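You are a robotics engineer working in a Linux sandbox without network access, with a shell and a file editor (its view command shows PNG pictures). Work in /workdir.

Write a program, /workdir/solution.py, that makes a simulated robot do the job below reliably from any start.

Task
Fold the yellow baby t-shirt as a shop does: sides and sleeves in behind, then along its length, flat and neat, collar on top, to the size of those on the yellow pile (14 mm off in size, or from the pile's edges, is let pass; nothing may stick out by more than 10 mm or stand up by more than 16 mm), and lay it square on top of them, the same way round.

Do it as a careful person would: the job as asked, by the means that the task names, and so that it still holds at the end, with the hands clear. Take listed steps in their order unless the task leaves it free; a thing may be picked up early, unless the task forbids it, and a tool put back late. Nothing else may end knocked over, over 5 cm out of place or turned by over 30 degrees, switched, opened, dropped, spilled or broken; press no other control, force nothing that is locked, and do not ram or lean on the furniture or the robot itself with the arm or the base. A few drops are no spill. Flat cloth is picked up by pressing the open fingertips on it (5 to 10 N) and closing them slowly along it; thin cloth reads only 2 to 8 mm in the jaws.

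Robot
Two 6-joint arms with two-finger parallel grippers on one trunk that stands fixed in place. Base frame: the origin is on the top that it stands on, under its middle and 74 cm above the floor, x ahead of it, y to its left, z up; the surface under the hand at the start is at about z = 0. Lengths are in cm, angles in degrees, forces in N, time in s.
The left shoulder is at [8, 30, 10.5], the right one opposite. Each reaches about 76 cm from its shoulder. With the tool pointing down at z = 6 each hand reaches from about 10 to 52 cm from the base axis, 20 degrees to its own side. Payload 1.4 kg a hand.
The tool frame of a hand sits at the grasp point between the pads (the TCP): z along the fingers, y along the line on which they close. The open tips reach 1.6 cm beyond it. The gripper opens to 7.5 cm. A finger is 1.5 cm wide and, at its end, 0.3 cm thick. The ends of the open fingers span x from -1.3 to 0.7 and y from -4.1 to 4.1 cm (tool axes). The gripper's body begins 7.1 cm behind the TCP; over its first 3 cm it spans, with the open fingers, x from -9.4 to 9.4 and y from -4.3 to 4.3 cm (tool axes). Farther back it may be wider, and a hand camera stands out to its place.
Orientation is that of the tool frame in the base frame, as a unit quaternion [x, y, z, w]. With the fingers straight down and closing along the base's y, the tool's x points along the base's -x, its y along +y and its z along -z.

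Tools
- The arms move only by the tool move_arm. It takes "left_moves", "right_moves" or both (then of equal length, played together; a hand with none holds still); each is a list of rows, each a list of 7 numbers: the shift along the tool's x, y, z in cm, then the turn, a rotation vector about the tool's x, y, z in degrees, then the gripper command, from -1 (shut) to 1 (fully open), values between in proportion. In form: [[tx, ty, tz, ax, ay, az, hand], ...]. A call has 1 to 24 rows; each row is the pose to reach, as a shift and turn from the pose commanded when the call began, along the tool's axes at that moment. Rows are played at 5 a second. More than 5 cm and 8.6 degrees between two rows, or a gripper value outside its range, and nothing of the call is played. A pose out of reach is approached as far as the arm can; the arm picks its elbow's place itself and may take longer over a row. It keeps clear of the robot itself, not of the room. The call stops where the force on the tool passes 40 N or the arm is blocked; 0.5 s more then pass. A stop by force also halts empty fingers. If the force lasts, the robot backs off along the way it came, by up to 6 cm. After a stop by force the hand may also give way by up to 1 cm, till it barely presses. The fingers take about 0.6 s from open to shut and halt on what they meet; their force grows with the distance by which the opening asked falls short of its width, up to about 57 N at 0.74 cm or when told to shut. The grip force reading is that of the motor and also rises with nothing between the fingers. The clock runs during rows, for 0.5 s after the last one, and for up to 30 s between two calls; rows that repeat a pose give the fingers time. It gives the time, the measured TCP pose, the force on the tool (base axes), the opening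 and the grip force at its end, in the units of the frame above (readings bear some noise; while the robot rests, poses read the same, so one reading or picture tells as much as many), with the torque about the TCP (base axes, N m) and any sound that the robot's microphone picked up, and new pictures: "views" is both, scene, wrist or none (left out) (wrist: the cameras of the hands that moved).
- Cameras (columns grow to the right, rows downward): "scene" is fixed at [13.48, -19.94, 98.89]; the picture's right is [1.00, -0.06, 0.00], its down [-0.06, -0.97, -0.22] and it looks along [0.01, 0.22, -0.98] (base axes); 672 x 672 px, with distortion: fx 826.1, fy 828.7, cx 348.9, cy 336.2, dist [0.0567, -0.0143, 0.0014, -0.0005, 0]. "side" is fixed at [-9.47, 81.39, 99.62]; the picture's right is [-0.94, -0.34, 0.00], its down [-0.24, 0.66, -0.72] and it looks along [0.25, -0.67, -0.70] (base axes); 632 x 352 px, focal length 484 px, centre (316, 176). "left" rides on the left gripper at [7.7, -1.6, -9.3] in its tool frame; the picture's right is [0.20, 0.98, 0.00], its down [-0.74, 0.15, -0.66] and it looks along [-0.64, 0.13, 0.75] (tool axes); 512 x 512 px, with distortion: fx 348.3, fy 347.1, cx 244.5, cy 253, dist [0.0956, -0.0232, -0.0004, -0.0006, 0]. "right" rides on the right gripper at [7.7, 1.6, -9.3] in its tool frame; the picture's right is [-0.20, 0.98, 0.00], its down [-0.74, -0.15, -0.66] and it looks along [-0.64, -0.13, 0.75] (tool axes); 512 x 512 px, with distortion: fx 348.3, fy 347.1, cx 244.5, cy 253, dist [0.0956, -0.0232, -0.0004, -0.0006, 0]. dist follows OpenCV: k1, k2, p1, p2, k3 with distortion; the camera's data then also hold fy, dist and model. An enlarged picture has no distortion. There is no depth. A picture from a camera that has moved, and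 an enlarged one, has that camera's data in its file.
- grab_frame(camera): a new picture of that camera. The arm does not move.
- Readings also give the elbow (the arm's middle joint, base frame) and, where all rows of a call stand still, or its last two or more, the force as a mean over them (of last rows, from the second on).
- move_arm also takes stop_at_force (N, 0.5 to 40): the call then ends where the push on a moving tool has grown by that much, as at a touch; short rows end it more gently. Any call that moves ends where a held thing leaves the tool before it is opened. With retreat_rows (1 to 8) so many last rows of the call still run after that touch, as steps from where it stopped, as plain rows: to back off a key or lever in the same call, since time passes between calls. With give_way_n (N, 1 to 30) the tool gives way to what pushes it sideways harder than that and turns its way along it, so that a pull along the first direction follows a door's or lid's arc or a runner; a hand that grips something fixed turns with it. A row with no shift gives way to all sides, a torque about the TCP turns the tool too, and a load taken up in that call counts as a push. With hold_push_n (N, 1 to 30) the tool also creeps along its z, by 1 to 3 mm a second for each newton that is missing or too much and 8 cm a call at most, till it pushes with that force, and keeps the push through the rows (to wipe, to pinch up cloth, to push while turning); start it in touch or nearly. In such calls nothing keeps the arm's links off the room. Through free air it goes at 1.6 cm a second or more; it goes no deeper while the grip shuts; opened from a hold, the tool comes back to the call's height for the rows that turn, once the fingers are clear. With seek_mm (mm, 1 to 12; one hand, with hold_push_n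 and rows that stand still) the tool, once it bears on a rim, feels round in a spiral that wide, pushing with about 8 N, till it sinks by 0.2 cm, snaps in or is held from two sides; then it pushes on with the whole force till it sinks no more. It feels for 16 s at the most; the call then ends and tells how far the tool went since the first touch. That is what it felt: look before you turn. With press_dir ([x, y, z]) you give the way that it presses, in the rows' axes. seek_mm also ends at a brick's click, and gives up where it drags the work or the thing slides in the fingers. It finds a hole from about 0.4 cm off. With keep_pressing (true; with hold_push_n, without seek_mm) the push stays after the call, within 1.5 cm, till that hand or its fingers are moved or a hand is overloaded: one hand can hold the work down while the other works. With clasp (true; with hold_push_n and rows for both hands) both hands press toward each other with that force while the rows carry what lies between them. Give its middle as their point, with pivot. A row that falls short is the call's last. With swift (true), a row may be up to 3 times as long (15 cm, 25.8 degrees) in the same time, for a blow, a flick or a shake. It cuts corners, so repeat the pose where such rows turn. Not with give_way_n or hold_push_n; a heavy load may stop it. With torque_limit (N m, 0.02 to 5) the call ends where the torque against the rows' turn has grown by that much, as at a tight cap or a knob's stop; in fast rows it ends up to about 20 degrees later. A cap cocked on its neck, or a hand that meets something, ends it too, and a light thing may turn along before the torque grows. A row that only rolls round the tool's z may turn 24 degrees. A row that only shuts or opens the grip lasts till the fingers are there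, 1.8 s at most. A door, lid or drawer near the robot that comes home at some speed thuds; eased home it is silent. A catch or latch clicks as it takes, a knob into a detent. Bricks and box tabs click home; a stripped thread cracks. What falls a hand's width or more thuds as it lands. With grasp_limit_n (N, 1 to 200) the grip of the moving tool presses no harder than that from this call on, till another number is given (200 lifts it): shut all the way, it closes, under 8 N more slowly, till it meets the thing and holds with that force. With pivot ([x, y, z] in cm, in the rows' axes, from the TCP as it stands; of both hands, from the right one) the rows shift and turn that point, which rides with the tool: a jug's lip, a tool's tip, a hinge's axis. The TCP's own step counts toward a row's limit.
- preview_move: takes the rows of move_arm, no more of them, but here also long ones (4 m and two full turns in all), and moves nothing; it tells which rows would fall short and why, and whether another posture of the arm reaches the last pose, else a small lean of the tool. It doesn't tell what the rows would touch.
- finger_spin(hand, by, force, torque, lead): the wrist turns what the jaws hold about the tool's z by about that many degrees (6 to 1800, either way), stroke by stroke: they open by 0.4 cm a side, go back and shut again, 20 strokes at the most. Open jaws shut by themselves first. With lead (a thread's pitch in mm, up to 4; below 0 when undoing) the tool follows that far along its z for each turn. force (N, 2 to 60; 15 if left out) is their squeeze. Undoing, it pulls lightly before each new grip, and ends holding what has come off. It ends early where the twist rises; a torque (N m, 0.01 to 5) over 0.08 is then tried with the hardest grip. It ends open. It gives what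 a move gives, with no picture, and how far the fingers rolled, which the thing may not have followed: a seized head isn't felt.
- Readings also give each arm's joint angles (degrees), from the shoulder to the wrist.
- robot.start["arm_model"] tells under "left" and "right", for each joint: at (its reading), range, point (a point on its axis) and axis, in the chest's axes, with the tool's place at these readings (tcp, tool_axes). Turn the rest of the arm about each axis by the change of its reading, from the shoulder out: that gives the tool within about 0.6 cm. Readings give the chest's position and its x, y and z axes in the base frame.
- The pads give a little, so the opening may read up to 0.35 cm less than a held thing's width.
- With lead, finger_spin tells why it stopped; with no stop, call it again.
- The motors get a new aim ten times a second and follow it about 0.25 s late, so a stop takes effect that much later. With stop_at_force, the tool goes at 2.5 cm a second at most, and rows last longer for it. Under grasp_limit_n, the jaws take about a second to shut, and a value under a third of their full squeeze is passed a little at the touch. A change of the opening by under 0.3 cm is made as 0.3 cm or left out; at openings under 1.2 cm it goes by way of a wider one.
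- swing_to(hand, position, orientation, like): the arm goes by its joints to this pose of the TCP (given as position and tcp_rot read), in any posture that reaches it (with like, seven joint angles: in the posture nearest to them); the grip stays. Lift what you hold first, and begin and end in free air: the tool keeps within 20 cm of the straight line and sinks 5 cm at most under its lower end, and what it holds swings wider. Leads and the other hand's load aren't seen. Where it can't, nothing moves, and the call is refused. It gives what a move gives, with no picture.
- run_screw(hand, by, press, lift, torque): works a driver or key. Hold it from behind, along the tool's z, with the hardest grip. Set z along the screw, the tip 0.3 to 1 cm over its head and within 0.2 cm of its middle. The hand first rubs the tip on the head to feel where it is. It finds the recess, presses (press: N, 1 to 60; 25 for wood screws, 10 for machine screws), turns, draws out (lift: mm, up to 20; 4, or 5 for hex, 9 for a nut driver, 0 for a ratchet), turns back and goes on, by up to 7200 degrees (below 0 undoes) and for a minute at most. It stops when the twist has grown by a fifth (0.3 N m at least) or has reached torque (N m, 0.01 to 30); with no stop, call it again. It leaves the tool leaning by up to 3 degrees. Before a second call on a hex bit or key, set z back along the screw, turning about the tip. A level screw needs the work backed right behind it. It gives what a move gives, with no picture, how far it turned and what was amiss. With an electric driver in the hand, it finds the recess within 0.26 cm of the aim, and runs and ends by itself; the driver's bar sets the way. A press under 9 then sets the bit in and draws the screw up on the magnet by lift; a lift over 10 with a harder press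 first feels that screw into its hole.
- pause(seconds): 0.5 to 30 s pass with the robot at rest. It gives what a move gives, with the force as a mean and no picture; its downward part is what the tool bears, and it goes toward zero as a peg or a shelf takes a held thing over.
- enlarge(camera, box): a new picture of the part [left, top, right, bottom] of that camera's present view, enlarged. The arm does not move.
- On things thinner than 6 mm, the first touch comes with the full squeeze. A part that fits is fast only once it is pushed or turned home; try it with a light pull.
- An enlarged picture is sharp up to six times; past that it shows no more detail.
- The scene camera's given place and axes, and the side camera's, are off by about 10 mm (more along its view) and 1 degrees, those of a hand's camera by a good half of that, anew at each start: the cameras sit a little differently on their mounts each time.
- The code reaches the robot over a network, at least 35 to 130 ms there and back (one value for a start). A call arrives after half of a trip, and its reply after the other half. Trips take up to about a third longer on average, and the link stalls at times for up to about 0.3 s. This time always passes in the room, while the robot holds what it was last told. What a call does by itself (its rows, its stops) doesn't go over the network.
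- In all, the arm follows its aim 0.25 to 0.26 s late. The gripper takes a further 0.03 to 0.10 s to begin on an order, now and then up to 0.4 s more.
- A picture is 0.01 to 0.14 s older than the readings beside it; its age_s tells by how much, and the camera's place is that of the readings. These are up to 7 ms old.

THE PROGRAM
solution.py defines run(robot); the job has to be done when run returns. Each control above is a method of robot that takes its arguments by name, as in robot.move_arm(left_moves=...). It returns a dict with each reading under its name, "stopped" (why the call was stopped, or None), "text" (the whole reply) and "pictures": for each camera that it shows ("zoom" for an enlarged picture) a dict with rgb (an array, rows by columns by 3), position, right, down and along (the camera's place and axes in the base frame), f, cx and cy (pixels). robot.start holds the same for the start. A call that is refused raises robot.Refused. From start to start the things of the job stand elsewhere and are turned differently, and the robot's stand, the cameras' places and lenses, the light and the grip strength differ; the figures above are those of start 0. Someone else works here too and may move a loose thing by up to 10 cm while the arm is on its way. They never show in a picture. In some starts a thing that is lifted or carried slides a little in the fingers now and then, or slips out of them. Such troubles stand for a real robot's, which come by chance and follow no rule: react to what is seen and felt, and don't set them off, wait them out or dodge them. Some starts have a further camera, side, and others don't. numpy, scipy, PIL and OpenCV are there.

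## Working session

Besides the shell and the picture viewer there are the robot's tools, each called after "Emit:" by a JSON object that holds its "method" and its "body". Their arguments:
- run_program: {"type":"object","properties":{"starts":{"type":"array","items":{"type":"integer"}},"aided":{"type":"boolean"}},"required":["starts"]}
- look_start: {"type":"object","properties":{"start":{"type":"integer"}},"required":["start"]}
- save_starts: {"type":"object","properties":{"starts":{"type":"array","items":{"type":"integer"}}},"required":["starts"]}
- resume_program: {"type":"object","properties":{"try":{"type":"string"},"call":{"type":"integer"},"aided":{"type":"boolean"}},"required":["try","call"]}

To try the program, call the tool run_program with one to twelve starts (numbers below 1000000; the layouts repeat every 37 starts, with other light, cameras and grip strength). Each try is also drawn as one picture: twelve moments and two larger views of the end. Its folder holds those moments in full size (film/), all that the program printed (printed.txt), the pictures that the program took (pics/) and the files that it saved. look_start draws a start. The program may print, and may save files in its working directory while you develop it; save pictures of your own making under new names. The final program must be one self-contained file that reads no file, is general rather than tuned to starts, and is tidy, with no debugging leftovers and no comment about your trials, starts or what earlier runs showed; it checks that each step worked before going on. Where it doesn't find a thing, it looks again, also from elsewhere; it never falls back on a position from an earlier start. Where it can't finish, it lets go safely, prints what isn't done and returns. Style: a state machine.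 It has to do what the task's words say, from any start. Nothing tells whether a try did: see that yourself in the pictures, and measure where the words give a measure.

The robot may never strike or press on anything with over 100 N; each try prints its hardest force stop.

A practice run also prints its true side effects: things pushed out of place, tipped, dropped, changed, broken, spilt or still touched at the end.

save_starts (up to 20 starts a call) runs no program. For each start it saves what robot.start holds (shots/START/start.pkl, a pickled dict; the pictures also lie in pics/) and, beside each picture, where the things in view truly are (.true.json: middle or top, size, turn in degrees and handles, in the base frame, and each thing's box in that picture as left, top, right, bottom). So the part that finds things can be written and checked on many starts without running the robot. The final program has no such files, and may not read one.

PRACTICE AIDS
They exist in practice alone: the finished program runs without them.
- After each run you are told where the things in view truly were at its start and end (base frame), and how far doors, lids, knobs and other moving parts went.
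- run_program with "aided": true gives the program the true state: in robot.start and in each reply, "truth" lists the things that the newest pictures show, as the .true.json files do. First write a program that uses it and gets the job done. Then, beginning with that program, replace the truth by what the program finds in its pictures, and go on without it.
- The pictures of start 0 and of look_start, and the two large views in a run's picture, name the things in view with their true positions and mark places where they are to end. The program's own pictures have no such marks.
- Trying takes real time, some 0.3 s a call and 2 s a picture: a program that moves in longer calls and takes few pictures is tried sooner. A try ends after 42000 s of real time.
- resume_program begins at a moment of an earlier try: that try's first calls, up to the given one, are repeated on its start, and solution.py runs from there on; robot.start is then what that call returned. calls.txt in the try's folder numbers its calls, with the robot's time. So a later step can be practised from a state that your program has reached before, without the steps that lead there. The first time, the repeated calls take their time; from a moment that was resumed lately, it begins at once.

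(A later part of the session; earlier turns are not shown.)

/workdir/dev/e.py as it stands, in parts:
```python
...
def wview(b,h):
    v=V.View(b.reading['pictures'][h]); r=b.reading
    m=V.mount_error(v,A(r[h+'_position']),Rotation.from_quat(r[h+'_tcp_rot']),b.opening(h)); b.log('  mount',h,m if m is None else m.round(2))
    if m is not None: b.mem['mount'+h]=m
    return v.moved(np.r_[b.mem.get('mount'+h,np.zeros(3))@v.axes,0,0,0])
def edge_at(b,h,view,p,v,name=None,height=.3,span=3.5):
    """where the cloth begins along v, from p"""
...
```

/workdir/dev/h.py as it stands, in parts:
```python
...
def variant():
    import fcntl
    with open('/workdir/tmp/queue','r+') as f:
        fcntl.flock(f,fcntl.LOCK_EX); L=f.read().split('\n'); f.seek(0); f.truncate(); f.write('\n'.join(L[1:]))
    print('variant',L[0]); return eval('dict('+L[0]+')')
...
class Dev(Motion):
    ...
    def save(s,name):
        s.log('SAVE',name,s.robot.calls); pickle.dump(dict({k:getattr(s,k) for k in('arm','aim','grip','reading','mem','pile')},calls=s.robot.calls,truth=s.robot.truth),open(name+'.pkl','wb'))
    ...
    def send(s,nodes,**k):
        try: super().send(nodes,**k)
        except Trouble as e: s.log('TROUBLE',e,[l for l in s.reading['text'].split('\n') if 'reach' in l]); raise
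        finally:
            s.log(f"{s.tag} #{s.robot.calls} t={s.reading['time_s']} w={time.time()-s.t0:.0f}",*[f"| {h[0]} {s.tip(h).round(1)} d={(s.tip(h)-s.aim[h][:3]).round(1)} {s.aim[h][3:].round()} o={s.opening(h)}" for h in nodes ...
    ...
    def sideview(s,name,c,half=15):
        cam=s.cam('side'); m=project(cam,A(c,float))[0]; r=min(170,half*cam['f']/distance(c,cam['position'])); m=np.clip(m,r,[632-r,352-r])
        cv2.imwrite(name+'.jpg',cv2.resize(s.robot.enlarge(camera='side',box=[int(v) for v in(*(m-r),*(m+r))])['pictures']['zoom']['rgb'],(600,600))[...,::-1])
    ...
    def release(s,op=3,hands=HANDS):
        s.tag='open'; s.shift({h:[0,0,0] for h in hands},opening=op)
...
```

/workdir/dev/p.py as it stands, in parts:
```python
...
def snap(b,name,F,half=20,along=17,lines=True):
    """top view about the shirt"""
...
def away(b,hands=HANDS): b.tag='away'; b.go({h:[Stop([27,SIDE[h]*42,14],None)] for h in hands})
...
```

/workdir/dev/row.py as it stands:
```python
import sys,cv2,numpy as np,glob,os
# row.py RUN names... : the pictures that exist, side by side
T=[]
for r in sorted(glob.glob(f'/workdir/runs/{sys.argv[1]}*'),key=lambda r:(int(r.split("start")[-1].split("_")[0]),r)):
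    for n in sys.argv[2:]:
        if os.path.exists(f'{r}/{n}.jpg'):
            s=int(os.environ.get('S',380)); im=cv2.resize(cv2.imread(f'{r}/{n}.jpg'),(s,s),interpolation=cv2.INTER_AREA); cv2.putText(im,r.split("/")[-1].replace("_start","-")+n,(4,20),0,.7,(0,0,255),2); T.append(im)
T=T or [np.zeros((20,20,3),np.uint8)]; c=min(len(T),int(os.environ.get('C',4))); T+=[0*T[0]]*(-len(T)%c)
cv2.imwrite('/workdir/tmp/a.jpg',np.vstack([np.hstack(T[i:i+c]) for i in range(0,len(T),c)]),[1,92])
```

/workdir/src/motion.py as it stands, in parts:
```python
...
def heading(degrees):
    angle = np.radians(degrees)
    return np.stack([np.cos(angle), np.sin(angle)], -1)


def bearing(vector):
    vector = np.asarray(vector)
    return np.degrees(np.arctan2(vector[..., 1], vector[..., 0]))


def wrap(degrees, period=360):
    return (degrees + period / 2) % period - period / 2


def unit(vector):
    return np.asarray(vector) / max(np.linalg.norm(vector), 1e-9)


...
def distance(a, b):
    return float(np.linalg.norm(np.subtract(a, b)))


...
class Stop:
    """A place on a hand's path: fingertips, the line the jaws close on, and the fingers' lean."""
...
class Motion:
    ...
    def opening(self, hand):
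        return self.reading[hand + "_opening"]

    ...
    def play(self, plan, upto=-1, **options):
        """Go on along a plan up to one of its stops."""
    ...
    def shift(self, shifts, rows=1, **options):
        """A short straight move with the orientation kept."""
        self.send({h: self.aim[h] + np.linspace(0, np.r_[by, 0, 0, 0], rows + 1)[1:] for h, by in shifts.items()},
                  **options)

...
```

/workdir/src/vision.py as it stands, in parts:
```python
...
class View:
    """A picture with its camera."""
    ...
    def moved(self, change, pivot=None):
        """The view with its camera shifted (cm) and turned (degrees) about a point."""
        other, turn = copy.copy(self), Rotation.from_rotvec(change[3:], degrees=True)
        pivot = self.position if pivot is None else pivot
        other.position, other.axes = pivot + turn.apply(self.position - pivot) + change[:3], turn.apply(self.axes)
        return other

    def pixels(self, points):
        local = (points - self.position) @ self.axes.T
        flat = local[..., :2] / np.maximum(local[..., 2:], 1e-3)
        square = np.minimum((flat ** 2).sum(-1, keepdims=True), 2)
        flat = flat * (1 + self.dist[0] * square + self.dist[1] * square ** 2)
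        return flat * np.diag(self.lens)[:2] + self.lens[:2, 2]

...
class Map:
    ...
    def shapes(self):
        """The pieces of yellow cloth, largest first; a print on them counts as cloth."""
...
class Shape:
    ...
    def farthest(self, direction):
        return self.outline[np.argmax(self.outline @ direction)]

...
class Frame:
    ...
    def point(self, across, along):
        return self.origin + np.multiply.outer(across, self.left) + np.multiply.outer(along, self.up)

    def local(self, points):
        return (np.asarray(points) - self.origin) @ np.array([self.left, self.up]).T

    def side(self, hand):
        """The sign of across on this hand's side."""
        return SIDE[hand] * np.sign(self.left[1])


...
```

View /workdir/tmp/a.jpg

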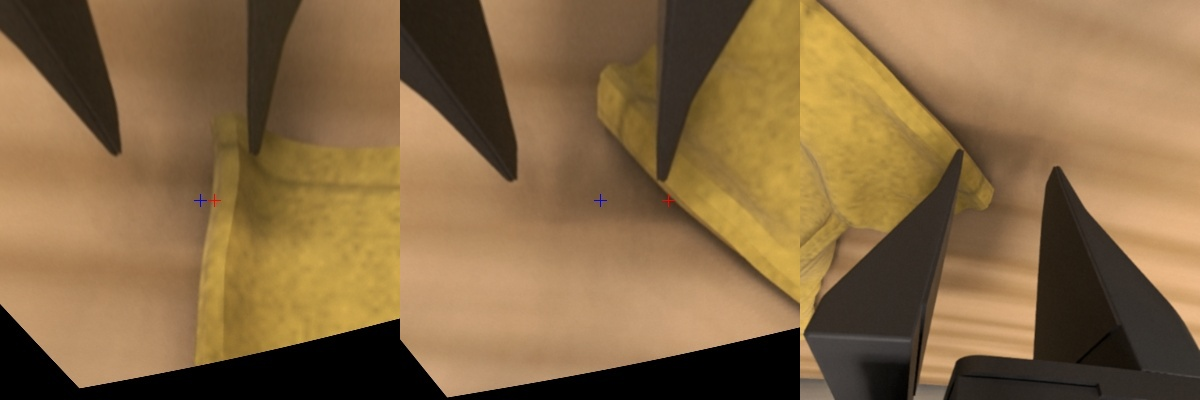

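```bash
cd /workdir && cat >> dev/e.py <<'EOF'

def scene(b,F,along=17):
    v=V.View(b.robot.grab_frame(camera='scene')['pictures']['scene']).moved(np.r_[b.mem.get('off',np.zeros(2)),0,0,0,0])
    return min(V.Map([v]).shapes(),key=lambda s:distance(s.centre,F.point(0,along)))
def widths(b,F,sh,levels=(2,8,12,16,20,24,28,30)):
    L=F.local(sh.outline); out=[]
    for u in levels:
        a=L[np.abs(L[:,1]-u)<.6,0]; out.append(f'{u}:{a.max():.1f}/{a.min():.1f}' if len(a) else f'{u}:-')
    b.log('   widths',*out,'along',L[:,1].min().round(1),L[:,1].max().round(1))
def patch(view,p,v,span=6,height=.3,step=.1):
    n=heading(bearing(v)+90); T,S=np.meshgrid(np.arange(-span,span,step),np.arange(span,-span,-step)); P=p+T[...,None]*v+S[...,None]*n
    px=view.pixels(np.dstack([P,np.full(T.shape,height)])).astype(np.float32)
    return P,cv2.remap(view.labels,px,None,cv2.INTER_NEAREST),cv2.remap(view.rgb,px,None,cv2.INTER_LINEAR)
def corner_at(b,view,p,out,name=None,height=.3):
    P,L,im=patch(view,p,-out,height=height); m=cv2.morphologyEx((L==V.CLOTH).astype(np.uint8),cv2.MORPH_OPEN,np.ones((4,4),np.uint8))>0
    m&=np.linalg.norm(P-p,axis=-1)<5; d=(P-p)@out; top=m&(d>d[m].max()-.5); c=P[top].mean(0); c=c+out*(d[m].max()-(c-p)@out)
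    if name:
        im=cv2.resize(im,(480,480)); k=np.unravel_index(np.argmin(np.linalg.norm(P-c,axis=-1)),m.shape); cv2.drawMarker(im,(240,240),(0,0,255),0,12); cv2.drawMarker(im,(int(k[1]*4),int(k[0]*4)),(255,0,0),0,12); cv2.imwrite(name+'.jpg',im[...,::-1])
    return c
def flip2(b,moves,op=3.5,bite=1.6,z=-.7,hk=.85,zr=1.,wipe=1.,rel=2.,tilt=15,grip=.8,name=None,hover=2.2,dry=False,look=None,splay=None,height=.3,speed=14):
    """moves: hand -> dict(p=landmark, out=direction of the corner (None: straight edge), g=grip point, v=inward, t=target of the grip point, j1=end jaws)"""
    def paths(sh):
        tr={}
        for h,m in moves.items():
            g,t,v=m['g']+sh[h],m['t']+sh[h],m['v']; w=unit(t-g); c=(g+t)/2; r=distance(g,t)/2-grip; j=bearing(v); dj=m.get('dj',0); L=m.get('lean',np.zeros(2)); s=g+v*(bite-op/2)
            tr[h]=[Stop(at(s,8),j,FREE,L),Stop(at(s,hover),j,TOUCH,L,speed=14),Stop(at(s,z),j,TOUCH,L,speed=9)]+[Stop(at(c-w*r*np.cos(a),.4+(zr-.4)*a/np.pi+hk*r*np.sin(a)),j+dj*a/np.pi,(1,1,1),L-w*tilt*a/np.pi,speed=speed) for a in np.radians([35,70,110,145,180])]
            e=tr[h][-1]; tr[h]+=[Stop(e.tip+np.r_[w*wipe,.3],e.jaws,(1,1,1),e.lean,speed=10),Stop(e.tip+np.r_[w*(wipe+.5),5],e.jaws,HOLD,L)]
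        return tr
    plan=b.plan(paths({h:np.zeros(2) for h in moves}))
    if dry: return plan
    b.tag='hover'; b.play(plan,1,opening=op,views='wrist'); sh={}
    for h,m in moves.items():
        view=wview(b,h); err=b.tip(h)[:2]-b.aim[h][:2]
        if m.get('out') is not None: sh[h]=corner_at(b,view,m['p'],m['out'],name and name+h[0],height)-m['p']-err
        else: sh[h]=m['v']*edge_at(b,h,view,m['g']+err,m['v'],name and name+h[0],height)
        b.log('  shift',h,sh[h].round(2)); plan.nodes[h][plan.done:,:2]+=sh[h]
    b.tag='down'; b.send({h:A([b.aim[h]+np.r_[sh[h],0,0,0,0],b.aim[h]+np.r_[sh[h],(z-hover)/2,0,0,0],plan.nodes[h][plan.marks[2]]]) for h in moves}); plan.done=plan.marks[2]
    b.tag='close'; b.shift({h:[0,0,0] for h in moves},opening=0); b.log('PINCH',name,*[(h,b.opening(h)) for h in moves]); b.tag='flip'
    if look: b.play(plan,4); look()
    b.play(plan,7); b.release(rel,list(moves)); b.play(plan)
def mirror(F,p,c): l=F.local(p); return F.point(2*c-l[0],l[1])
def cuffflip(b,F,h,c=7.9,mode='corner',**k):
    s=F.side(h); sh=scene(b,F); out=s*F.left; p=sh.farthest(out); b.log('cuff',h,F.local(p).round(1)); g=p; v=-out; dj=0
    if mode=='top':
        L=F.local(sh.outline); m=(np.abs(np.linalg.norm(sh.outline-p,axis=1)-3)<.3)&(L[:,1]>F.local(p)[1]); g=sh.outline[m].mean(0)
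    if mode=='mid':
        L=F.local(sh.outline); m=(np.abs(np.linalg.norm(sh.outline-p,axis=1)-2.5)<.3)&(L[:,1]<F.local(p)[1]); g=sh.outline[m].mean(0)
    flip2(b,{h:dict(p=p,out=out,g=g,v=v,t=mirror(F,g,s*c))},name='c',**{**dict(bite=2.2,op=4),**k})
EOF
cat > solution.py <<'EOF'
import sys; sys.path.insert(0,'/workdir/dev')
from e import *
@safe
def run(robot):
    b=Dev(robot,'039_start0/s3'); F=b.mem['F']; k=variant()
    for h,zr in(('left',1.),('right',1.6)):
        cuffflip(b,F,h,zr=zr,**k); away(b,[h]); snap(b,'b'+h[0],F,20)
    widths(b,F,scene(b,F)); b.save('s4')
EOF
printf "mode='corner'\nmode='mid'\nmode='top'\n" > tmp/queue
```

```text
(no output)
```

Emit:
{"method": "resume_program", "body": {"try": "039_start0", "call": 25, "aided": true}}

```text
start 0: the program ran to its end; ended at 80 s after 12 calls; force stops 0; side effects: none; picture: runs/040_start0/film.png
truly, at the start (base frame, cm): yellow baby t-shirt middle [20.5, 1.5, 1.7], its own corners (two of the hem, then the upper outer ends) [[21.0, 5.8, 0.2], [18.4, 2.6, 0.2], [28.9, -4.2, 0.2], [13.4, -1.0, 1.2]], the middle of its top edge [16.7, 9.4, 0.3], 35% lying open; folded baby t-shirt middle [22.5, -26.2, 5.0], turned -89.0 degrees; folded baby t-shirt middle [22.9, -26.9, 3.0], turned -88.0 degrees; folded baby t-shirt middle [23.2, -26.4, 1.0], turned -91.0 degrees; aloe sample pack middle [5.5, 54.5, 1.2], turned -86.0 degrees
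truly, at the end (base frame, cm): yellow baby t-shirt middle [30.6, 4.2, 0.6], its own corners (two of the hem, then the upper outer ends) [[45.3, 7.0, 1.7], [47.0, 1.1, 1.5], [23.4, -13.6, 0.6], [24.9, 1.7, 1.5]], the middle of its top edge [15.0, 6.2, 0.2], 69% lying open; folded baby t-shirt middle [22.5, -26.2, 5.0], turned -89.0 degrees; folded baby t-shirt middle [23.2, -26.4, 1.0], turned -91.0 degrees; folded baby t-shirt middle [22.9, -26.9, 3.0], turned -88.0 degrees; rose sample pack middle [15.0, 54.5, 1.2], turned -95.0 degrees
truly, parts that move: teal sample box inner wall turns from 90 (shut) to 0 (open) degrees: -0 at the start, -0 to -0 on the way, -0 at the end; teal sample box right front ear turns from 90 (shut) to 0 (open) degrees: -0 at the start, -0 to -0 on the way, -0 at the end; teal sample box front wall turns from 90 (shut) to 0 (open) degrees: -0 at the start, -0 to -0 on the way, -0 at the end
variant mode='corner'
TROUBLE move refused: row 3 steps farther than a row can; nothing moved
```

Emit:
{"method": "resume_program", "body": {"try": "039_start0", "call": 25, "aided": true}}

```text
start 0: the program ran to its end; ended at 84 s after 12 calls; force stops 0; side effects: none; picture: runs/041_start0/film.png
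truly, at the start (base frame, cm): yellow baby t-shirt middle [20.5, 1.5, 1.7], its own corners (two of the hem, then the upper outer ends) [[21.0, 5.8, 0.2], [18.4, 2.6, 0.2], [28.9, -4.2, 0.2], [13.4, -1.0, 1.2]], the middle of its top edge [16.7, 9.4, 0.3], 35% lying open; folded baby t-shirt middle [22.5, -26.2, 5.0], turned -89.0 degrees; folded baby t-shirt middle [22.9, -26.9, 3.0], turned -88.0 degrees; folded baby t-shirt middle [23.2, -26.4, 1.0], turned -91.0 degrees; aloe sample pack middle [5.5, 54.5, 1.2], turned -86.0 degrees
truly, at the end (base frame, cm): yellow baby t-shirt middle [30.7, 4.2, 0.6], its own corners (two of the hem, then the upper outer ends) [[45.1, 7.0, 1.6], [47.0, 1.2, 1.5], [23.5, -13.6, 0.6], [25.4, 1.5, 1.4]], the middle of its top edge [15.0, 6.1, 0.2], 69% lying open; folded baby t-shirt middle [22.5, -26.2, 5.0], turned -89.0 degrees; folded baby t-shirt middle [23.2, -26.4, 1.0], turned -91.0 degrees; folded baby t-shirt middle [22.9, -26.9, 3.0], turned -88.0 degrees; rose sample pack middle [15.0, 54.5, 1.2], turned -95.0 degrees
truly, parts that move: teal sample box inner wall turns from 90 (shut) to 0 (open) degrees: -0 at the start, -0 to -0 on the way, -0 at the end; teal sample box wall top turns from 90 (shut) to 0 (open) degrees: -0 at the start, -0 to -0 on the way, -0 at the end; teal sample box right front ear turns from 90 (shut) to 0 (open) degrees: -0 at the start, -0 to -0 on the way, -0 at the end; teal sample box front wall turns from 90 (shut) to 0 (open) degrees: -0 at the start, -0 to -0 on the way, -0 at the end
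variant mode='mid'
TROUBLE move refused: row 3 steps farther than a row can; nothing moved
```

Emit:
{"method": "resume_program", "body": {"try": "039_start0", "call": 25, "aided": true}}

```text
start 0: the program ran to its end; ended at 84 s after 12 calls; force stops 0; side effects: none; picture: runs/042_start0/film.png
truly, at the start (base frame, cm): yellow baby t-shirt middle [20.5, 1.5, 1.7], its own corners (two of the hem, then the upper outer ends) [[21.0, 5.8, 0.2], [18.4, 2.6, 0.2], [28.9, -4.2, 0.2], [13.4, -1.0, 1.2]], the middle of its top edge [16.7, 9.4, 0.3], 35% lying open; folded baby t-shirt middle [22.5, -26.2, 5.0], turned -89.0 degrees; folded baby t-shirt middle [22.9, -26.9, 3.0], turned -88.0 degrees; folded baby t-shirt middle [23.2, -26.4, 1.0], turned -91.0 degrees; aloe sample pack middle [5.5, 54.5, 1.2], turned -86.0 degrees
truly, at the end (base frame, cm): yellow baby t-shirt middle [30.6, 4.3, 0.6], its own corners (two of the hem, then the upper outer ends) [[45.0, 7.0, 1.5], [47.0, 1.1, 1.5], [22.9, -13.3, 0.6], [24.7, 2.5, 1.2]], the middle of its top edge [15.0, 6.5, 0.2], 68% lying open; folded baby t-shirt middle [22.5, -26.2, 5.0], turned -89.0 degrees; folded baby t-shirt middle [23.2, -26.4, 1.0], turned -91.0 degrees; folded baby t-shirt middle [22.9, -26.9, 3.0], turned -88.0 degrees; rose sample pack middle [15.0, 54.5, 1.2], turned -95.0 degrees
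truly, parts that move: teal sample box inner wall turns from 90 (shut) to 0 (open) degrees: -0 at the start, -0 to -0 on the way, -0 at the end; teal sample box wall top turns from 90 (shut) to 0 (open) degrees: -0 at the start, -0 to -0 on the way, -0 at the end; teal sample box right front ear turns from 90 (shut) to 0 (open) degrees: -0 at the start, -0 to -0 on the way, -0 at the end; teal sample box front wall turns from 90 (shut) to 0 (open) degrees: -0 at the start, -0 to -0 on the way, -0 at the end
variant mode='top'
TROUBLE move refused: row 3 steps farther than a row can; nothing moved
```

```bash
cd /workdir && cat runs/040_start0/log.txt && python3 - <<'EOF'
s=open('dev/e.py').read()
old=s[s.index("    b.tag='down'; b.send({h:A([b.aim[h]+np.r_[sh[h],0,0,0,0],b.aim[h]+np.r_[sh[h],(z-hover)/2,0,0,0],plan.nodes"):s.index("    b.tag='close'; b.shift({h:[0,0,0] for h in moves},opening=0)")]
s=s.replace(old,"    b.tag='down'; b.shift({h:np.r_[sh[h],0] for h in moves},rows=2); b.play(plan,2)\n")
open('dev/e.py','w').write(s)
EOF
S=400 C=3 python3 dev/row.py '04[012]' bl; printf "mode='corner'\nmode='mid'\nmode='top'\n" > tmp/queue
```

```text
cuff left [-19.8  21.1]
  plan cost=0.3 clash=-2.8 cpu=0.2
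hover #27 t=65.5 w=4 | l [26.1 25.6  2.3] d=[0.  0.1 0.1] [0. 0. 0.] o=4.03
  mount left [-0.69  0.08  0.99]
  shift left [-0.29 -0.31]
down #28 t=66.7 w=8 | l [25.8 25.3  0.1] d=[0.  0.1 0.8] [0. 0. 0.] o=4.0
close #29 t=67.9 w=17 | l [25.8 24.8  0.1] d=[ 0.  -0.4  0.8] [0. 0. 0.] o=0.2
PINCH c ('left', 0.2)
flip #30 t=71.5 w=51 | l [25.8  2.5  1.1] d=[0.  0.  0.1] [ 0. -0. 15.] o=0.2
open #31 t=72.9 w=59 | l [25.8  2.4  1.1] d=[ 0.  -0.   0.1] [ 0. -0. 15.] o=2.0
open #32 t=74.3 w=65 | l [25.8  1.   5.8] d=[ 0.1  0.  -0.2] [0. 0. 0.] o=2.0
  plan cost=0.1 clash=-2.6 cpu=0.1
away #33 t=77.0 w=68 | l [27.  41.7 14.1] d=[-0.  -0.3  0.1] [30.  2.  1.] o=2.0
   truth bl 3.2 [[-1.1, 1.8], [4.8, 0.1], [19.5, 23.7], [4.2, 22.2], [-0.3, 32.1]] {'centre': [30.6, 4.2, 0.6], 'lies_open': 0.69}
cuff right [19.8 23. ]
  plan cost=28.6 clash=-0.7 cpu=0.2
hover #36 t=80.1 w=73 | r [ 24.1 -13.3   2.3] d=[-0.   0.3  0.1] [0. 0. 0.] o=4.0
  mount right None
  shift right [ 1.09 -1.73]
TROUBLE move refused: row 3 steps farther than a row can; nothing moved []
down #36 t=80.1 w=73 | r [ 24.1 -13.3   2.3] d=[-0.   0.3  0.1] [0. 0. 0.] o=4.0
```

View /workdir/tmp/a.jpg

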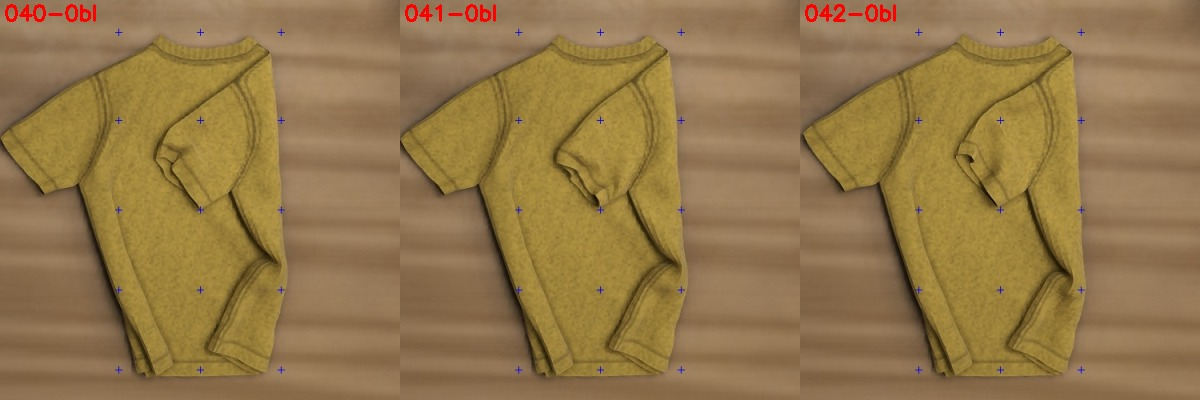

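```bash
cd /workdir && python3 - <<'EOF'
s=open('dev/e.py').read()
s=s.replace("    m&=np.linalg.norm(P-p,axis=-1)<5; d=","    m&=np.linalg.norm(P-p,axis=-1)<5; parts=ndimage.label(m)[0]; near=(np.linalg.norm(P-p+out*3,axis=-1)<3.5)&m; m=np.isin(parts,parts[near]); d=")
open('dev/e.py','w').write(s)
EOF
printf "mode='top'\n" > tmp/queue
```

```text
(no output)
```

Emit:
{"method": "resume_program", "body": {"try": "039_start0", "call": 25, "aided": true}}

```text
start 0: the program ran to its end; ended at 102 s after 21 calls; force stops 0; side effects: none; picture: runs/043_start0/film.png
truly, at the start (base frame, cm): yellow baby t-shirt middle [20.5, 1.5, 1.7], its own corners (two of the hem, then the upper outer ends) [[21.0, 5.8, 0.2], [18.4, 2.6, 0.2], [28.9, -4.2, 0.2], [13.4, -1.0, 1.2]], the middle of its top edge [16.7, 9.4, 0.3], 35% lying open; folded baby t-shirt middle [22.5, -26.2, 5.0], turned -89.0 degrees; folded baby t-shirt middle [22.9, -26.9, 3.0], turned -88.0 degrees; folded baby t-shirt middle [23.2, -26.4, 1.0], turned -91.0 degrees; aloe sample pack middle [5.5, 54.5, 1.2], turned -86.0 degrees
truly, at the end (base frame, cm): yellow baby t-shirt middle [30.4, 6.2, 0.8], its own corners (two of the hem, then the upper outer ends) [[45.2, 6.9, 1.6], [45.4, 4.6, 1.3], [21.4, 6.9, 2.0], [24.8, 2.1, 1.0]], the middle of its top edge [14.9, 6.0, 0.2], 50% lying open; folded baby t-shirt middle [22.5, -26.2, 5.0], turned -89.0 degrees; folded baby t-shirt middle [22.9, -26.9, 3.0], turned -88.0 degrees; folded baby t-shirt middle [23.2, -26.4, 1.0], turned -91.0 degrees; rose sample pack middle [15.0, 54.5, 1.2], turned -95.0 degrees
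truly, parts that move: teal sample box inner wall turns from 90 (shut) to 0 (open) degrees: -0 at the start, -0 to -0 on the way, -0 at the end; teal sample box wall top turns from 90 (shut) to 0 (open) degrees: -0 at the start, -0 to -0 on the way, -0 at the end; teal sample box right front ear turns from 90 (shut) to 0 (open) degrees: -0 at the start, -0 to -0 on the way, -0 at the end; teal sample box front wall turns from 90 (shut) to 0 (open) degrees: -0 at the start, -0 to -0 on the way, -0 at the end
variant mode='top'
```

```bash
cd /workdir && tail -12 runs/043_start0/log.txt; S=500 C=3 python3 dev/row.py 043 cr br
```

```text
down #38 t=85.8 w=172 | r [ 22.9 -11.6   2.2] d=[-0.3 -0.   0. ] [0. 0. 0.] o=4.0
down #39 t=87.0 w=187 | r [ 23.4 -11.4   0.8] d=[0.2 0.2 1.5] [15. -8. -8.] o=3.98
close #40 t=92.5 w=261 | r [ 23.3 -10.9   0.7] d=[0.1 0.6 1.4] [15. -8. -8.] o=0.3
PINCH c ('right', 0.3)
flip #41 t=95.7 w=291 | r [23.1  6.4  1.9] d=[-0.1 -0.1  0.3] [ 0.  0. -7.] o=0.28
open #42 t=96.6 w=302 | r [23.2  6.5  1.9] d=[-0.   0.   0.3] [ 0.  0. -7.] o=1.98
open #43 t=98.0 w=316 | r [23.3  8.   6.4] d=[ 0.1  0.1 -0.2] [0. 0. 8.] o=1.98
  plan cost=0.3 clash=-2.6 cpu=0.2
away #44 t=101.3 w=321 | r [ 27.  -42.   13.9] d=[ 0.   0.  -0.1] [-15.   2.  -1.] o=1.98
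   truth br 3.7 [[-1.0, 1.9], [1.3, 1.7], [-1.0, 25.7], [3.8, 22.3], [-0.1, 32.2]] {'centre': [30.4, 6.2, 0.8], 'lies_open': 0.5}
   widths 2:6.5/-7.4 8:6.8/-8.4 12:6.8/-8.2 16:6.6/-8.2 20:6.5/-7.9 24:6.4/-7.6 28:6.4/-7.2 30:6.1/-6.9 along -0.8 33.5
SAVE s4 46
```

View /workdir/tmp/a.jpg

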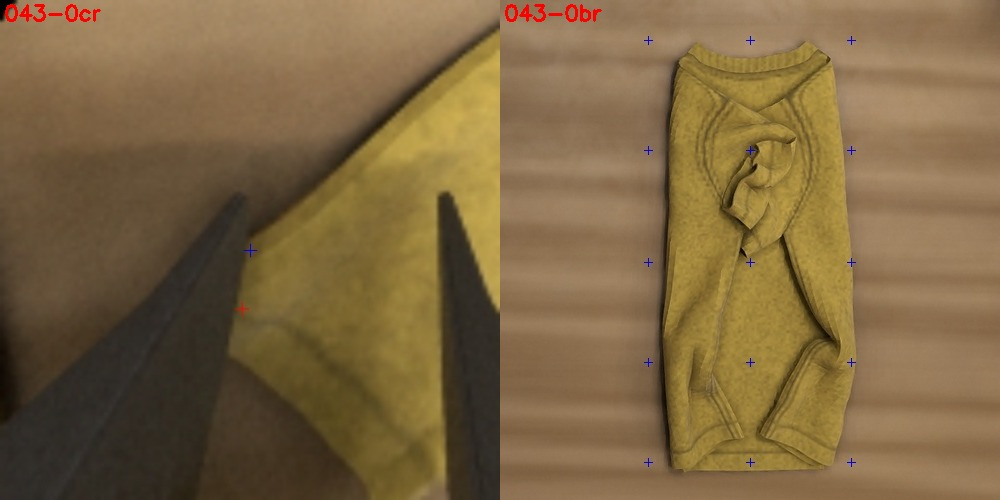

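```bash
cd /workdir
cat > solution.py <<'EOF'
import sys; sys.path.insert(0,'/workdir/dev')
from e import *
@safe
def run(robot):
    b=Dev(robot,'043_start0/s4'); F=b.mem['F']; k=variant(); m=k.pop('m'); end=k.pop('end',32)
    if m=='one': mv={'left':dict(g=F.point(-.4,-.5),v=F.up,t=F.point(-.4,end))}
    if m=='across': mv={h:dict(g=F.point(F.side(h)*6.7-.4,1.2),v=-F.side(h)*F.left,t=F.point(F.side(h)*5.7-.4,end-1.7)) for h in HANDS}
    if m=='along': mv={h:dict(g=F.point(F.side(h)*5.2-.4,-.4),v=F.up,t=F.point(F.side(h)*5.2-.4,end),lean=-F.side(h)*F.left*16) for h in HANDS}
    flip2(b,mv,name='h',look=lambda:b.sideview('m',at(F.point(0,14),5),18),**k); away(b); snap(b,'b',F,14,24); b.sideview('s',at(F.point(0,24),1),12)
    widths(b,F,scene(b,F),(17,20,24,28,30)); b.save('s5')
EOF
printf "m='one',zr=2.5,tilt=0\nm='across',zr=2.5,tilt=0,bite=2.2,op=4\nm='along',zr=2.5,tilt=0\n" > tmp/queue
```

```text
(no output)
```

Emit:
{"method": "resume_program", "body": {"try": "043_start0", "call": 46, "aided": true}}

```text
start 0: the program ran to its end; ended at 120 s after 14 calls; force stops 0; side effects: none; picture: runs/044_start0/film.png
truly, at the start (base frame, cm): yellow baby t-shirt middle [20.5, 1.5, 1.7], its own corners (two of the hem, then the upper outer ends) [[21.0, 5.8, 0.2], [18.4, 2.6, 0.2], [28.9, -4.2, 0.2], [13.4, -1.0, 1.2]], the middle of its top edge [16.7, 9.4, 0.3], 35% lying open; folded baby t-shirt middle [22.5, -26.2, 5.0], turned -89.0 degrees; folded baby t-shirt middle [22.9, -26.9, 3.0], turned -88.0 degrees; folded baby t-shirt middle [23.2, -26.4, 1.0], turned -91.0 degrees; aloe sample pack middle [5.5, 54.5, 1.2], turned -86.0 degrees
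truly, at the end (base frame, cm): yellow baby t-shirt middle [26.5, 5.9, 1.6], its own corners (two of the hem, then the upper outer ends) [[26.5, 12.4, 4.5], [27.4, 6.6, 2.7], [22.6, 7.0, 1.8], [25.8, 2.1, 1.0]], the middle of its top edge [15.9, 6.2, 0.2], 30% lying open; folded baby t-shirt middle [22.5, -26.2, 5.0], turned -89.0 degrees; folded baby t-shirt middle [22.9, -26.9, 3.0], turned -88.0 degrees; folded baby t-shirt middle [23.2, -26.4, 1.0], turned -91.0 degrees; rose sample pack middle [15.0, 54.5, 1.2], turned -95.0 degrees; aloe sample pack middle [5.5, 54.5, 1.2], turned -86.0 degrees
truly, parts that move: teal sample box inner wall turns from 90 (shut) to 0 (open) degrees: -0 at the start, -0 to -0 on the way, -0 at the end; teal sample box wall top turns from 90 (shut) to 0 (open) degrees: -0 at the start, -0 to -0 on the way, -0 at the end; teal sample box right front ear turns from 90 (shut) to 0 (open) degrees: -0 at the start, -0 to -0 on the way, -0 at the end; teal sample box front wall turns from 90 (shut) to 0 (open) degrees: -0 at the start, -0 to -0 on the way, -0 at the end
variant m='one',zr=2.5,tilt=0
```

Emit:
{"method": "resume_program", "body": {"try": "043_start0", "call": 46, "aided": true}}

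```text
start 0: the program ran to its end; ended at 119 s after 14 calls; force stops 0; side effects: none; picture: runs/045_start0/film.png
truly, at the start (base frame, cm): yellow baby t-shirt middle [20.5, 1.5, 1.7], its own corners (two of the hem, then the upper outer ends) [[21.0, 5.8, 0.2], [18.4, 2.6, 0.2], [28.9, -4.2, 0.2], [13.4, -1.0, 1.2]], the middle of its top edge [16.7, 9.4, 0.3], 35% lying open; folded baby t-shirt middle [22.5, -26.2, 5.0], turned -89.0 degrees; folded baby t-shirt middle [22.9, -26.9, 3.0], turned -88.0 degrees; folded baby t-shirt middle [23.2, -26.4, 1.0], turned -91.0 degrees; aloe sample pack middle [5.5, 54.5, 1.2], turned -86.0 degrees
truly, at the end (base frame, cm): yellow baby t-shirt middle [21.0, 6.4, 1.7], its own corners (two of the hem, then the upper outer ends) [[14.5, 7.8, 3.8], [15.2, 5.1, 3.6], [21.4, 6.9, 1.6], [24.7, 2.0, 1.0]], the middle of its top edge [15.2, 6.3, 0.2], 23% lying open; folded baby t-shirt middle [22.5, -26.2, 5.0], turned -89.0 degrees; folded baby t-shirt middle [22.9, -26.9, 3.0], turned -88.0 degrees; folded baby t-shirt middle [23.2, -26.4, 1.0], turned -91.0 degrees; rose sample pack middle [15.0, 54.5, 1.2], turned -95.0 degrees
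truly, parts that move: teal sample box inner wall turns from 90 (shut) to 0 (open) degrees: -0 at the start, -0 to -0 on the way, -0 at the end; teal sample box wall top turns from 90 (shut) to 0 (open) degrees: -0 at the start, -0 to -0 on the way, -0 at the end; teal sample box right front ear turns from 90 (shut) to 0 (open) degrees: -0 at the start, -0 to -0 on the way, -0 at the end; teal sample box front wall turns from 90 (shut) to 0 (open) degrees: -0 at the start, -0 to -0 on the way, -0 at the end
variant m='across',zr=2.5,tilt=0,bite=2.2,op=4
```

Emit:
{"method": "resume_program", "body": {"try": "043_start0", "call": 46, "aided": true}}

```text
start 0: the program ran to its end; ended at 123 s after 14 calls; force stops 0; side effects: none; picture: runs/046_start0/film.png
truly, at the start (base frame, cm): yellow baby t-shirt middle [20.5, 1.5, 1.7], its own corners (two of the hem, then the upper outer ends) [[21.0, 5.8, 0.2], [18.4, 2.6, 0.2], [28.9, -4.2, 0.2], [13.4, -1.0, 1.2]], the middle of its top edge [16.7, 9.4, 0.3], 35% lying open; folded baby t-shirt middle [22.5, -26.2, 5.0], turned -89.0 degrees; folded baby t-shirt middle [22.9, -26.9, 3.0], turned -88.0 degrees; folded baby t-shirt middle [23.2, -26.4, 1.0], turned -91.0 degrees; aloe sample pack middle [5.5, 54.5, 1.2], turned -86.0 degrees
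truly, at the end (base frame, cm): yellow baby t-shirt middle [25.1, 4.0, 1.6], its own corners (two of the hem, then the upper outer ends) [[24.4, -2.9, 3.8], [15.3, 3.9, 1.1], [22.3, 6.7, 1.9], [24.6, 1.4, 1.0]], the middle of its top edge [15.7, 7.3, 0.2], 28% lying open; folded baby t-shirt middle [22.5, -26.2, 5.0], turned -89.0 degrees; folded baby t-shirt middle [22.9, -26.9, 3.0], turned -88.0 degrees; folded baby t-shirt middle [23.2, -26.4, 1.0], turned -91.0 degrees; rose sample pack middle [15.0, 54.5, 1.2], turned -95.0 degrees; aloe sample pack middle [5.5, 54.5, 1.2], turned -86.0 degrees
truly, parts that move: teal sample box inner wall turns from 90 (shut) to 0 (open) degrees: -0 at the start, -0 to -0 on the way, -0 at the end; teal sample box wall top turns from 90 (shut) to 0 (open) degrees: -0 at the start, -0 to -0 on the way, -0 at the end; teal sample box right front ear turns from 90 (shut) to 0 (open) degrees: -0 at the start, -0 to -0 on the way, -0 at the end; teal sample box front wall turns from 90 (shut) to 0 (open) degrees: -0 at the start, -0 to -0 on the way, -0 at the end
variant m='along',zr=2.5,tilt=0
```

```bash
cd /workdir && grep -hE "plan|shift|PINCH|truth|widths|TROUBLE" runs/04[456]_start0/log.txt; S=400 C=3 python3 dev/row.py '04[456]' m b s
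```

```text
  plan cost=9.6 clash=-1.4 cpu=0.3
  shift left [0.75 0.  ]
PINCH h ('left', 0.17)
  plan cost=0.9 clash=-2.4 cpu=0.3
   truth b 5.7 [[-6.5, 20.6], [-0.7, 19.7], [-1.1, 24.5], [3.8, 21.3], [-0.3, 31.2]] {'centre': [26.5, 5.9, 1.6], 'lies_open': 0.3}
   widths 17:7.1/-8.0 20:6.6/-8.1 24:6.4/-7.5 28:6.2/-7.2 30:5.7/-7.0 along 9.2 32.4
  plan cost=39.1 clash=-1.2 cpu=0.7
  shift left [-0.    0.65]
  shift right [ 0.  -1.1]
PINCH h ('left', 0.17) ('right', 0.25)
  plan cost=0.3 clash=-2.6 cpu=0.4
   truth b 4.5 [[-1.9, 32.6], [0.8, 31.9], [-1.0, 25.7], [3.9, 22.4], [-0.4, 31.9]] {'centre': [21.0, 6.4, 1.7], 'lies_open': 0.23}
   widths 17:- 20:5.5/-8.9 24:6.6/-9.4 28:6.8/-9.6 30:6.8/-9.6 along 19.8 34.6
  plan cost=56.8 clash=-1.0 cpu=0.8
  shift left [0.75 0.  ]
  shift right [1.55 0.  ]
PINCH h ('left', 0.0) ('right', 0.17)
  plan cost=1.9 clash=-2.0 cpu=0.4
   truth b 5.4 [[8.8, 22.7], [2.0, 31.8], [-0.8, 24.8], [4.5, 22.5], [-1.4, 31.4]] {'centre': [25.1, 4.0, 1.6], 'lies_open': 0.28}
   widths 17:8.7/-6.2 20:10.2/-6.7 24:8.7/-7.2 28:6.9/-7.7 30:6.3/-7.6 along 13.8 33.5
```

View /workdir/tmp/a.jpg

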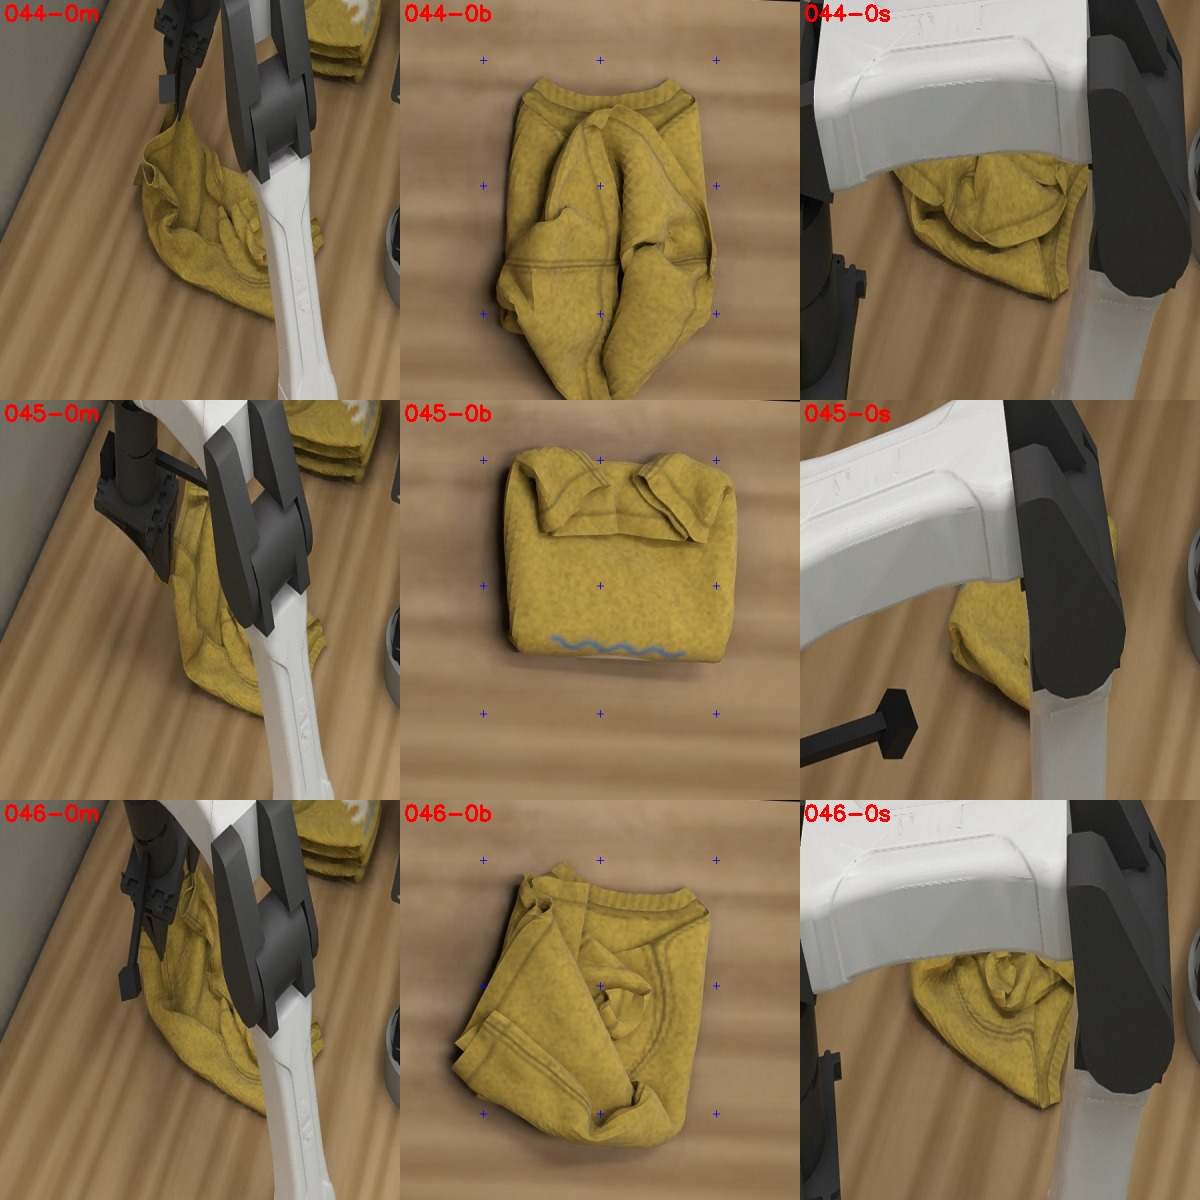

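```bash
cd /workdir
cat > solution.py <<'EOF'
import sys; sys.path.insert(0,'/workdir/dev')
from e import *
@safe
def run(robot):
    b=Dev(robot,'043_start0/s4'); F=b.mem['F']; k=variant(); m=k.pop('m'); dj=k.pop('dj'); mv={}
    for h in HANDS:
        s=F.side(h); u0,u1,w0,w1=(1.2,30.3,6.9,6.2) if m=='hem' else (30.3,1.7,6.5,6.3)
        mv[h]=dict(g=F.point(s*w0-.4,u0),v=-s*F.left,t=F.point(s*w1-.4,u1),dj=dj*np.sign(wrap(bearing(F.up*(u0-u1))-bearing(s*F.left))))
    flip2(b,mv,name='h',zr=2.5,tilt=0,bite=2.6,op=4,**k); away(b); snap(b,'b',F,14,24 if m=='hem' else 8)
    widths(b,F,scene(b,F),(17,20,24,28,30) if m=='hem' else (2,5,8,12,15)); b.save('s5')
EOF
printf "m='hem',dj=90\nm='hem',dj=140\nm='collar',dj=140\n" > tmp/queue
```

```text
(no output)
```

Emit:
{"method": "resume_program", "body": {"try": "043_start0", "call": 46, "aided": true}}

```text
start 0: the program ran to its end; ended at 124 s after 10 calls; force stops 0; side effects: none; picture: runs/047_start0/film.png
truly, at the start (base frame, cm): yellow baby t-shirt middle [20.5, 1.5, 1.7], its own corners (two of the hem, then the upper outer ends) [[21.0, 5.8, 0.2], [18.4, 2.6, 0.2], [28.9, -4.2, 0.2], [13.4, -1.0, 1.2]], the middle of its top edge [16.7, 9.4, 0.3], 35% lying open; folded baby t-shirt middle [22.5, -26.2, 5.0], turned -89.0 degrees; folded baby t-shirt middle [22.9, -26.9, 3.0], turned -88.0 degrees; folded baby t-shirt middle [23.2, -26.4, 1.0], turned -91.0 degrees; aloe sample pack middle [5.5, 54.5, 1.2], turned -86.0 degrees
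truly, at the end (base frame, cm): yellow baby t-shirt middle [22.2, 6.6, 1.5], its own corners (two of the hem, then the upper outer ends) [[12.4, 10.8, 2.6], [11.7, 1.7, 1.0], [21.8, 7.0, 1.7], [25.1, 2.1, 1.0]], the middle of its top edge [15.2, 6.4, 0.2], 27% lying open; folded baby t-shirt middle [22.5, -26.2, 5.0], turned -89.0 degrees; folded baby t-shirt middle [22.9, -26.9, 3.0], turned -88.0 degrees; rose sample pack middle [15.0, 54.5, 1.2], turned -95.0 degrees; folded baby t-shirt middle [23.2, -26.4, 1.0], turned -91.0 degrees; aloe sample pack middle [5.5, 54.5, 1.2], turned -86.0 degrees
truly, parts that move: teal sample box inner wall turns from 90 (shut) to 0 (open) degrees: -0 at the start, -0 to -0 on the way, -0 at the end; teal sample box wall top turns from 90 (shut) to 0 (open) degrees: -0 at the start, -0 to -0 on the way, -0 at the end; teal sample box right front ear turns from 90 (shut) to 0 (open) degrees: -0 at the start, -0 to -0 on the way, -0 at the end; teal sample box front wall turns from 90 (shut) to 0 (open) degrees: -0 at the start, -0 to -0 on the way, -0 at the end
variant m='hem',dj=90
```

Emit:
{"method": "resume_program", "body": {"try": "043_start0", "call": 46, "aided": true}}

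```text
start 0: the program ran to its end; ended at 123 s after 11 calls; force stops 0; side effects: none; picture: runs/048_start0/film.png
truly, at the start (base frame, cm): yellow baby t-shirt middle [20.5, 1.5, 1.7], its own corners (two of the hem, then the upper outer ends) [[21.0, 5.8, 0.2], [18.4, 2.6, 0.2], [28.9, -4.2, 0.2], [13.4, -1.0, 1.2]], the middle of its top edge [16.7, 9.4, 0.3], 35% lying open; folded baby t-shirt middle [22.5, -26.2, 5.0], turned -89.0 degrees; folded baby t-shirt middle [22.9, -26.9, 3.0], turned -88.0 degrees; folded baby t-shirt middle [23.2, -26.4, 1.0], turned -91.0 degrees; aloe sample pack middle [5.5, 54.5, 1.2], turned -86.0 degrees
truly, at the end (base frame, cm): yellow baby t-shirt middle [23.2, 6.2, 1.4], its own corners (two of the hem, then the upper outer ends) [[13.9, 16.2, 0.3], [13.3, -1.9, 1.0], [21.9, 6.8, 1.9], [25.0, 1.8, 1.0]], the middle of its top edge [15.2, 6.4, 0.2], 31% lying open; folded baby t-shirt middle [22.5, -26.2, 5.0], turned -89.0 degrees; folded baby t-shirt middle [22.9, -26.9, 3.0], turned -88.0 degrees; rose sample pack middle [15.0, 54.5, 1.2], turned -95.0 degrees; folded baby t-shirt middle [23.2, -26.4, 1.0], turned -91.0 degrees; aloe sample pack middle [5.5, 54.5, 1.2], turned -86.0 degrees
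truly, parts that move: teal sample box inner wall turns from 90 (shut) to 0 (open) degrees: -0 at the start, -0 to -0 on the way, -0 at the end; teal sample box wall top turns from 90 (shut) to 0 (open) degrees: -0 at the start, -0 to -0 on the way, -0 at the end; teal sample box right front ear turns from 90 (shut) to 0 (open) degrees: -0 at the start, -0 to -0 on the way, -0 at the end; teal sample box front wall turns from 90 (shut) to 0 (open) degrees: -0 at the start, -0 to -0 on the way, -0 at the end
variant m='hem',dj=140
```

Emit:
{"method": "resume_program", "body": {"try": "043_start0", "call": 46, "aided": true}}

```text
start 0: the program ran to its end; ended at 125 s after 12 calls; force stops 0; side effects: none; picture: runs/049_start0/film.png
truly, at the start (base frame, cm): yellow baby t-shirt middle [20.5, 1.5, 1.7], its own corners (two of the hem, then the upper outer ends) [[21.0, 5.8, 0.2], [18.4, 2.6, 0.2], [28.9, -4.2, 0.2], [13.4, -1.0, 1.2]], the middle of its top edge [16.7, 9.4, 0.3], 35% lying open; folded baby t-shirt middle [22.5, -26.2, 5.0], turned -89.0 degrees; folded baby t-shirt middle [22.9, -26.9, 3.0], turned -88.0 degrees; folded baby t-shirt middle [23.2, -26.4, 1.0], turned -91.0 degrees; aloe sample pack middle [5.5, 54.5, 1.2], turned -86.0 degrees
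truly, at the end (base frame, cm): yellow baby t-shirt middle [39.2, 6.7, 1.5], its own corners (two of the hem, then the upper outer ends) [[45.2, 7.2, 1.3], [45.4, 4.5, 1.0], [41.6, 3.2, 0.9], [42.2, 10.2, 0.9]], the middle of its top edge [47.0, 5.7, 0.7], 28% lying open; folded baby t-shirt middle [22.5, -26.2, 5.0], turned -89.0 degrees; folded baby t-shirt middle [22.9, -26.9, 3.0], turned -88.0 degrees; folded baby t-shirt middle [23.2, -26.4, 1.0], turned -91.0 degrees; rose sample pack middle [15.0, 54.5, 1.2], turned -95.0 degrees
truly, parts that move: teal sample box inner wall turns from 90 (shut) to 0 (open) degrees: -0 at the start, -0 to -0 on the way, -0 at the end; teal sample box wall top turns from 90 (shut) to 0 (open) degrees: -0 at the start, -0 to -0 on the way, -0 at the end; teal sample box right front ear turns from 90 (shut) to 0 (open) degrees: -0 at the start, -0 to -0 on the way, -0 at the end; teal sample box front wall turns from 90 (shut) to 0 (open) degrees: -0 at the start, -0 to -0 on the way, -0 at the end
variant m='collar',dj=140
```

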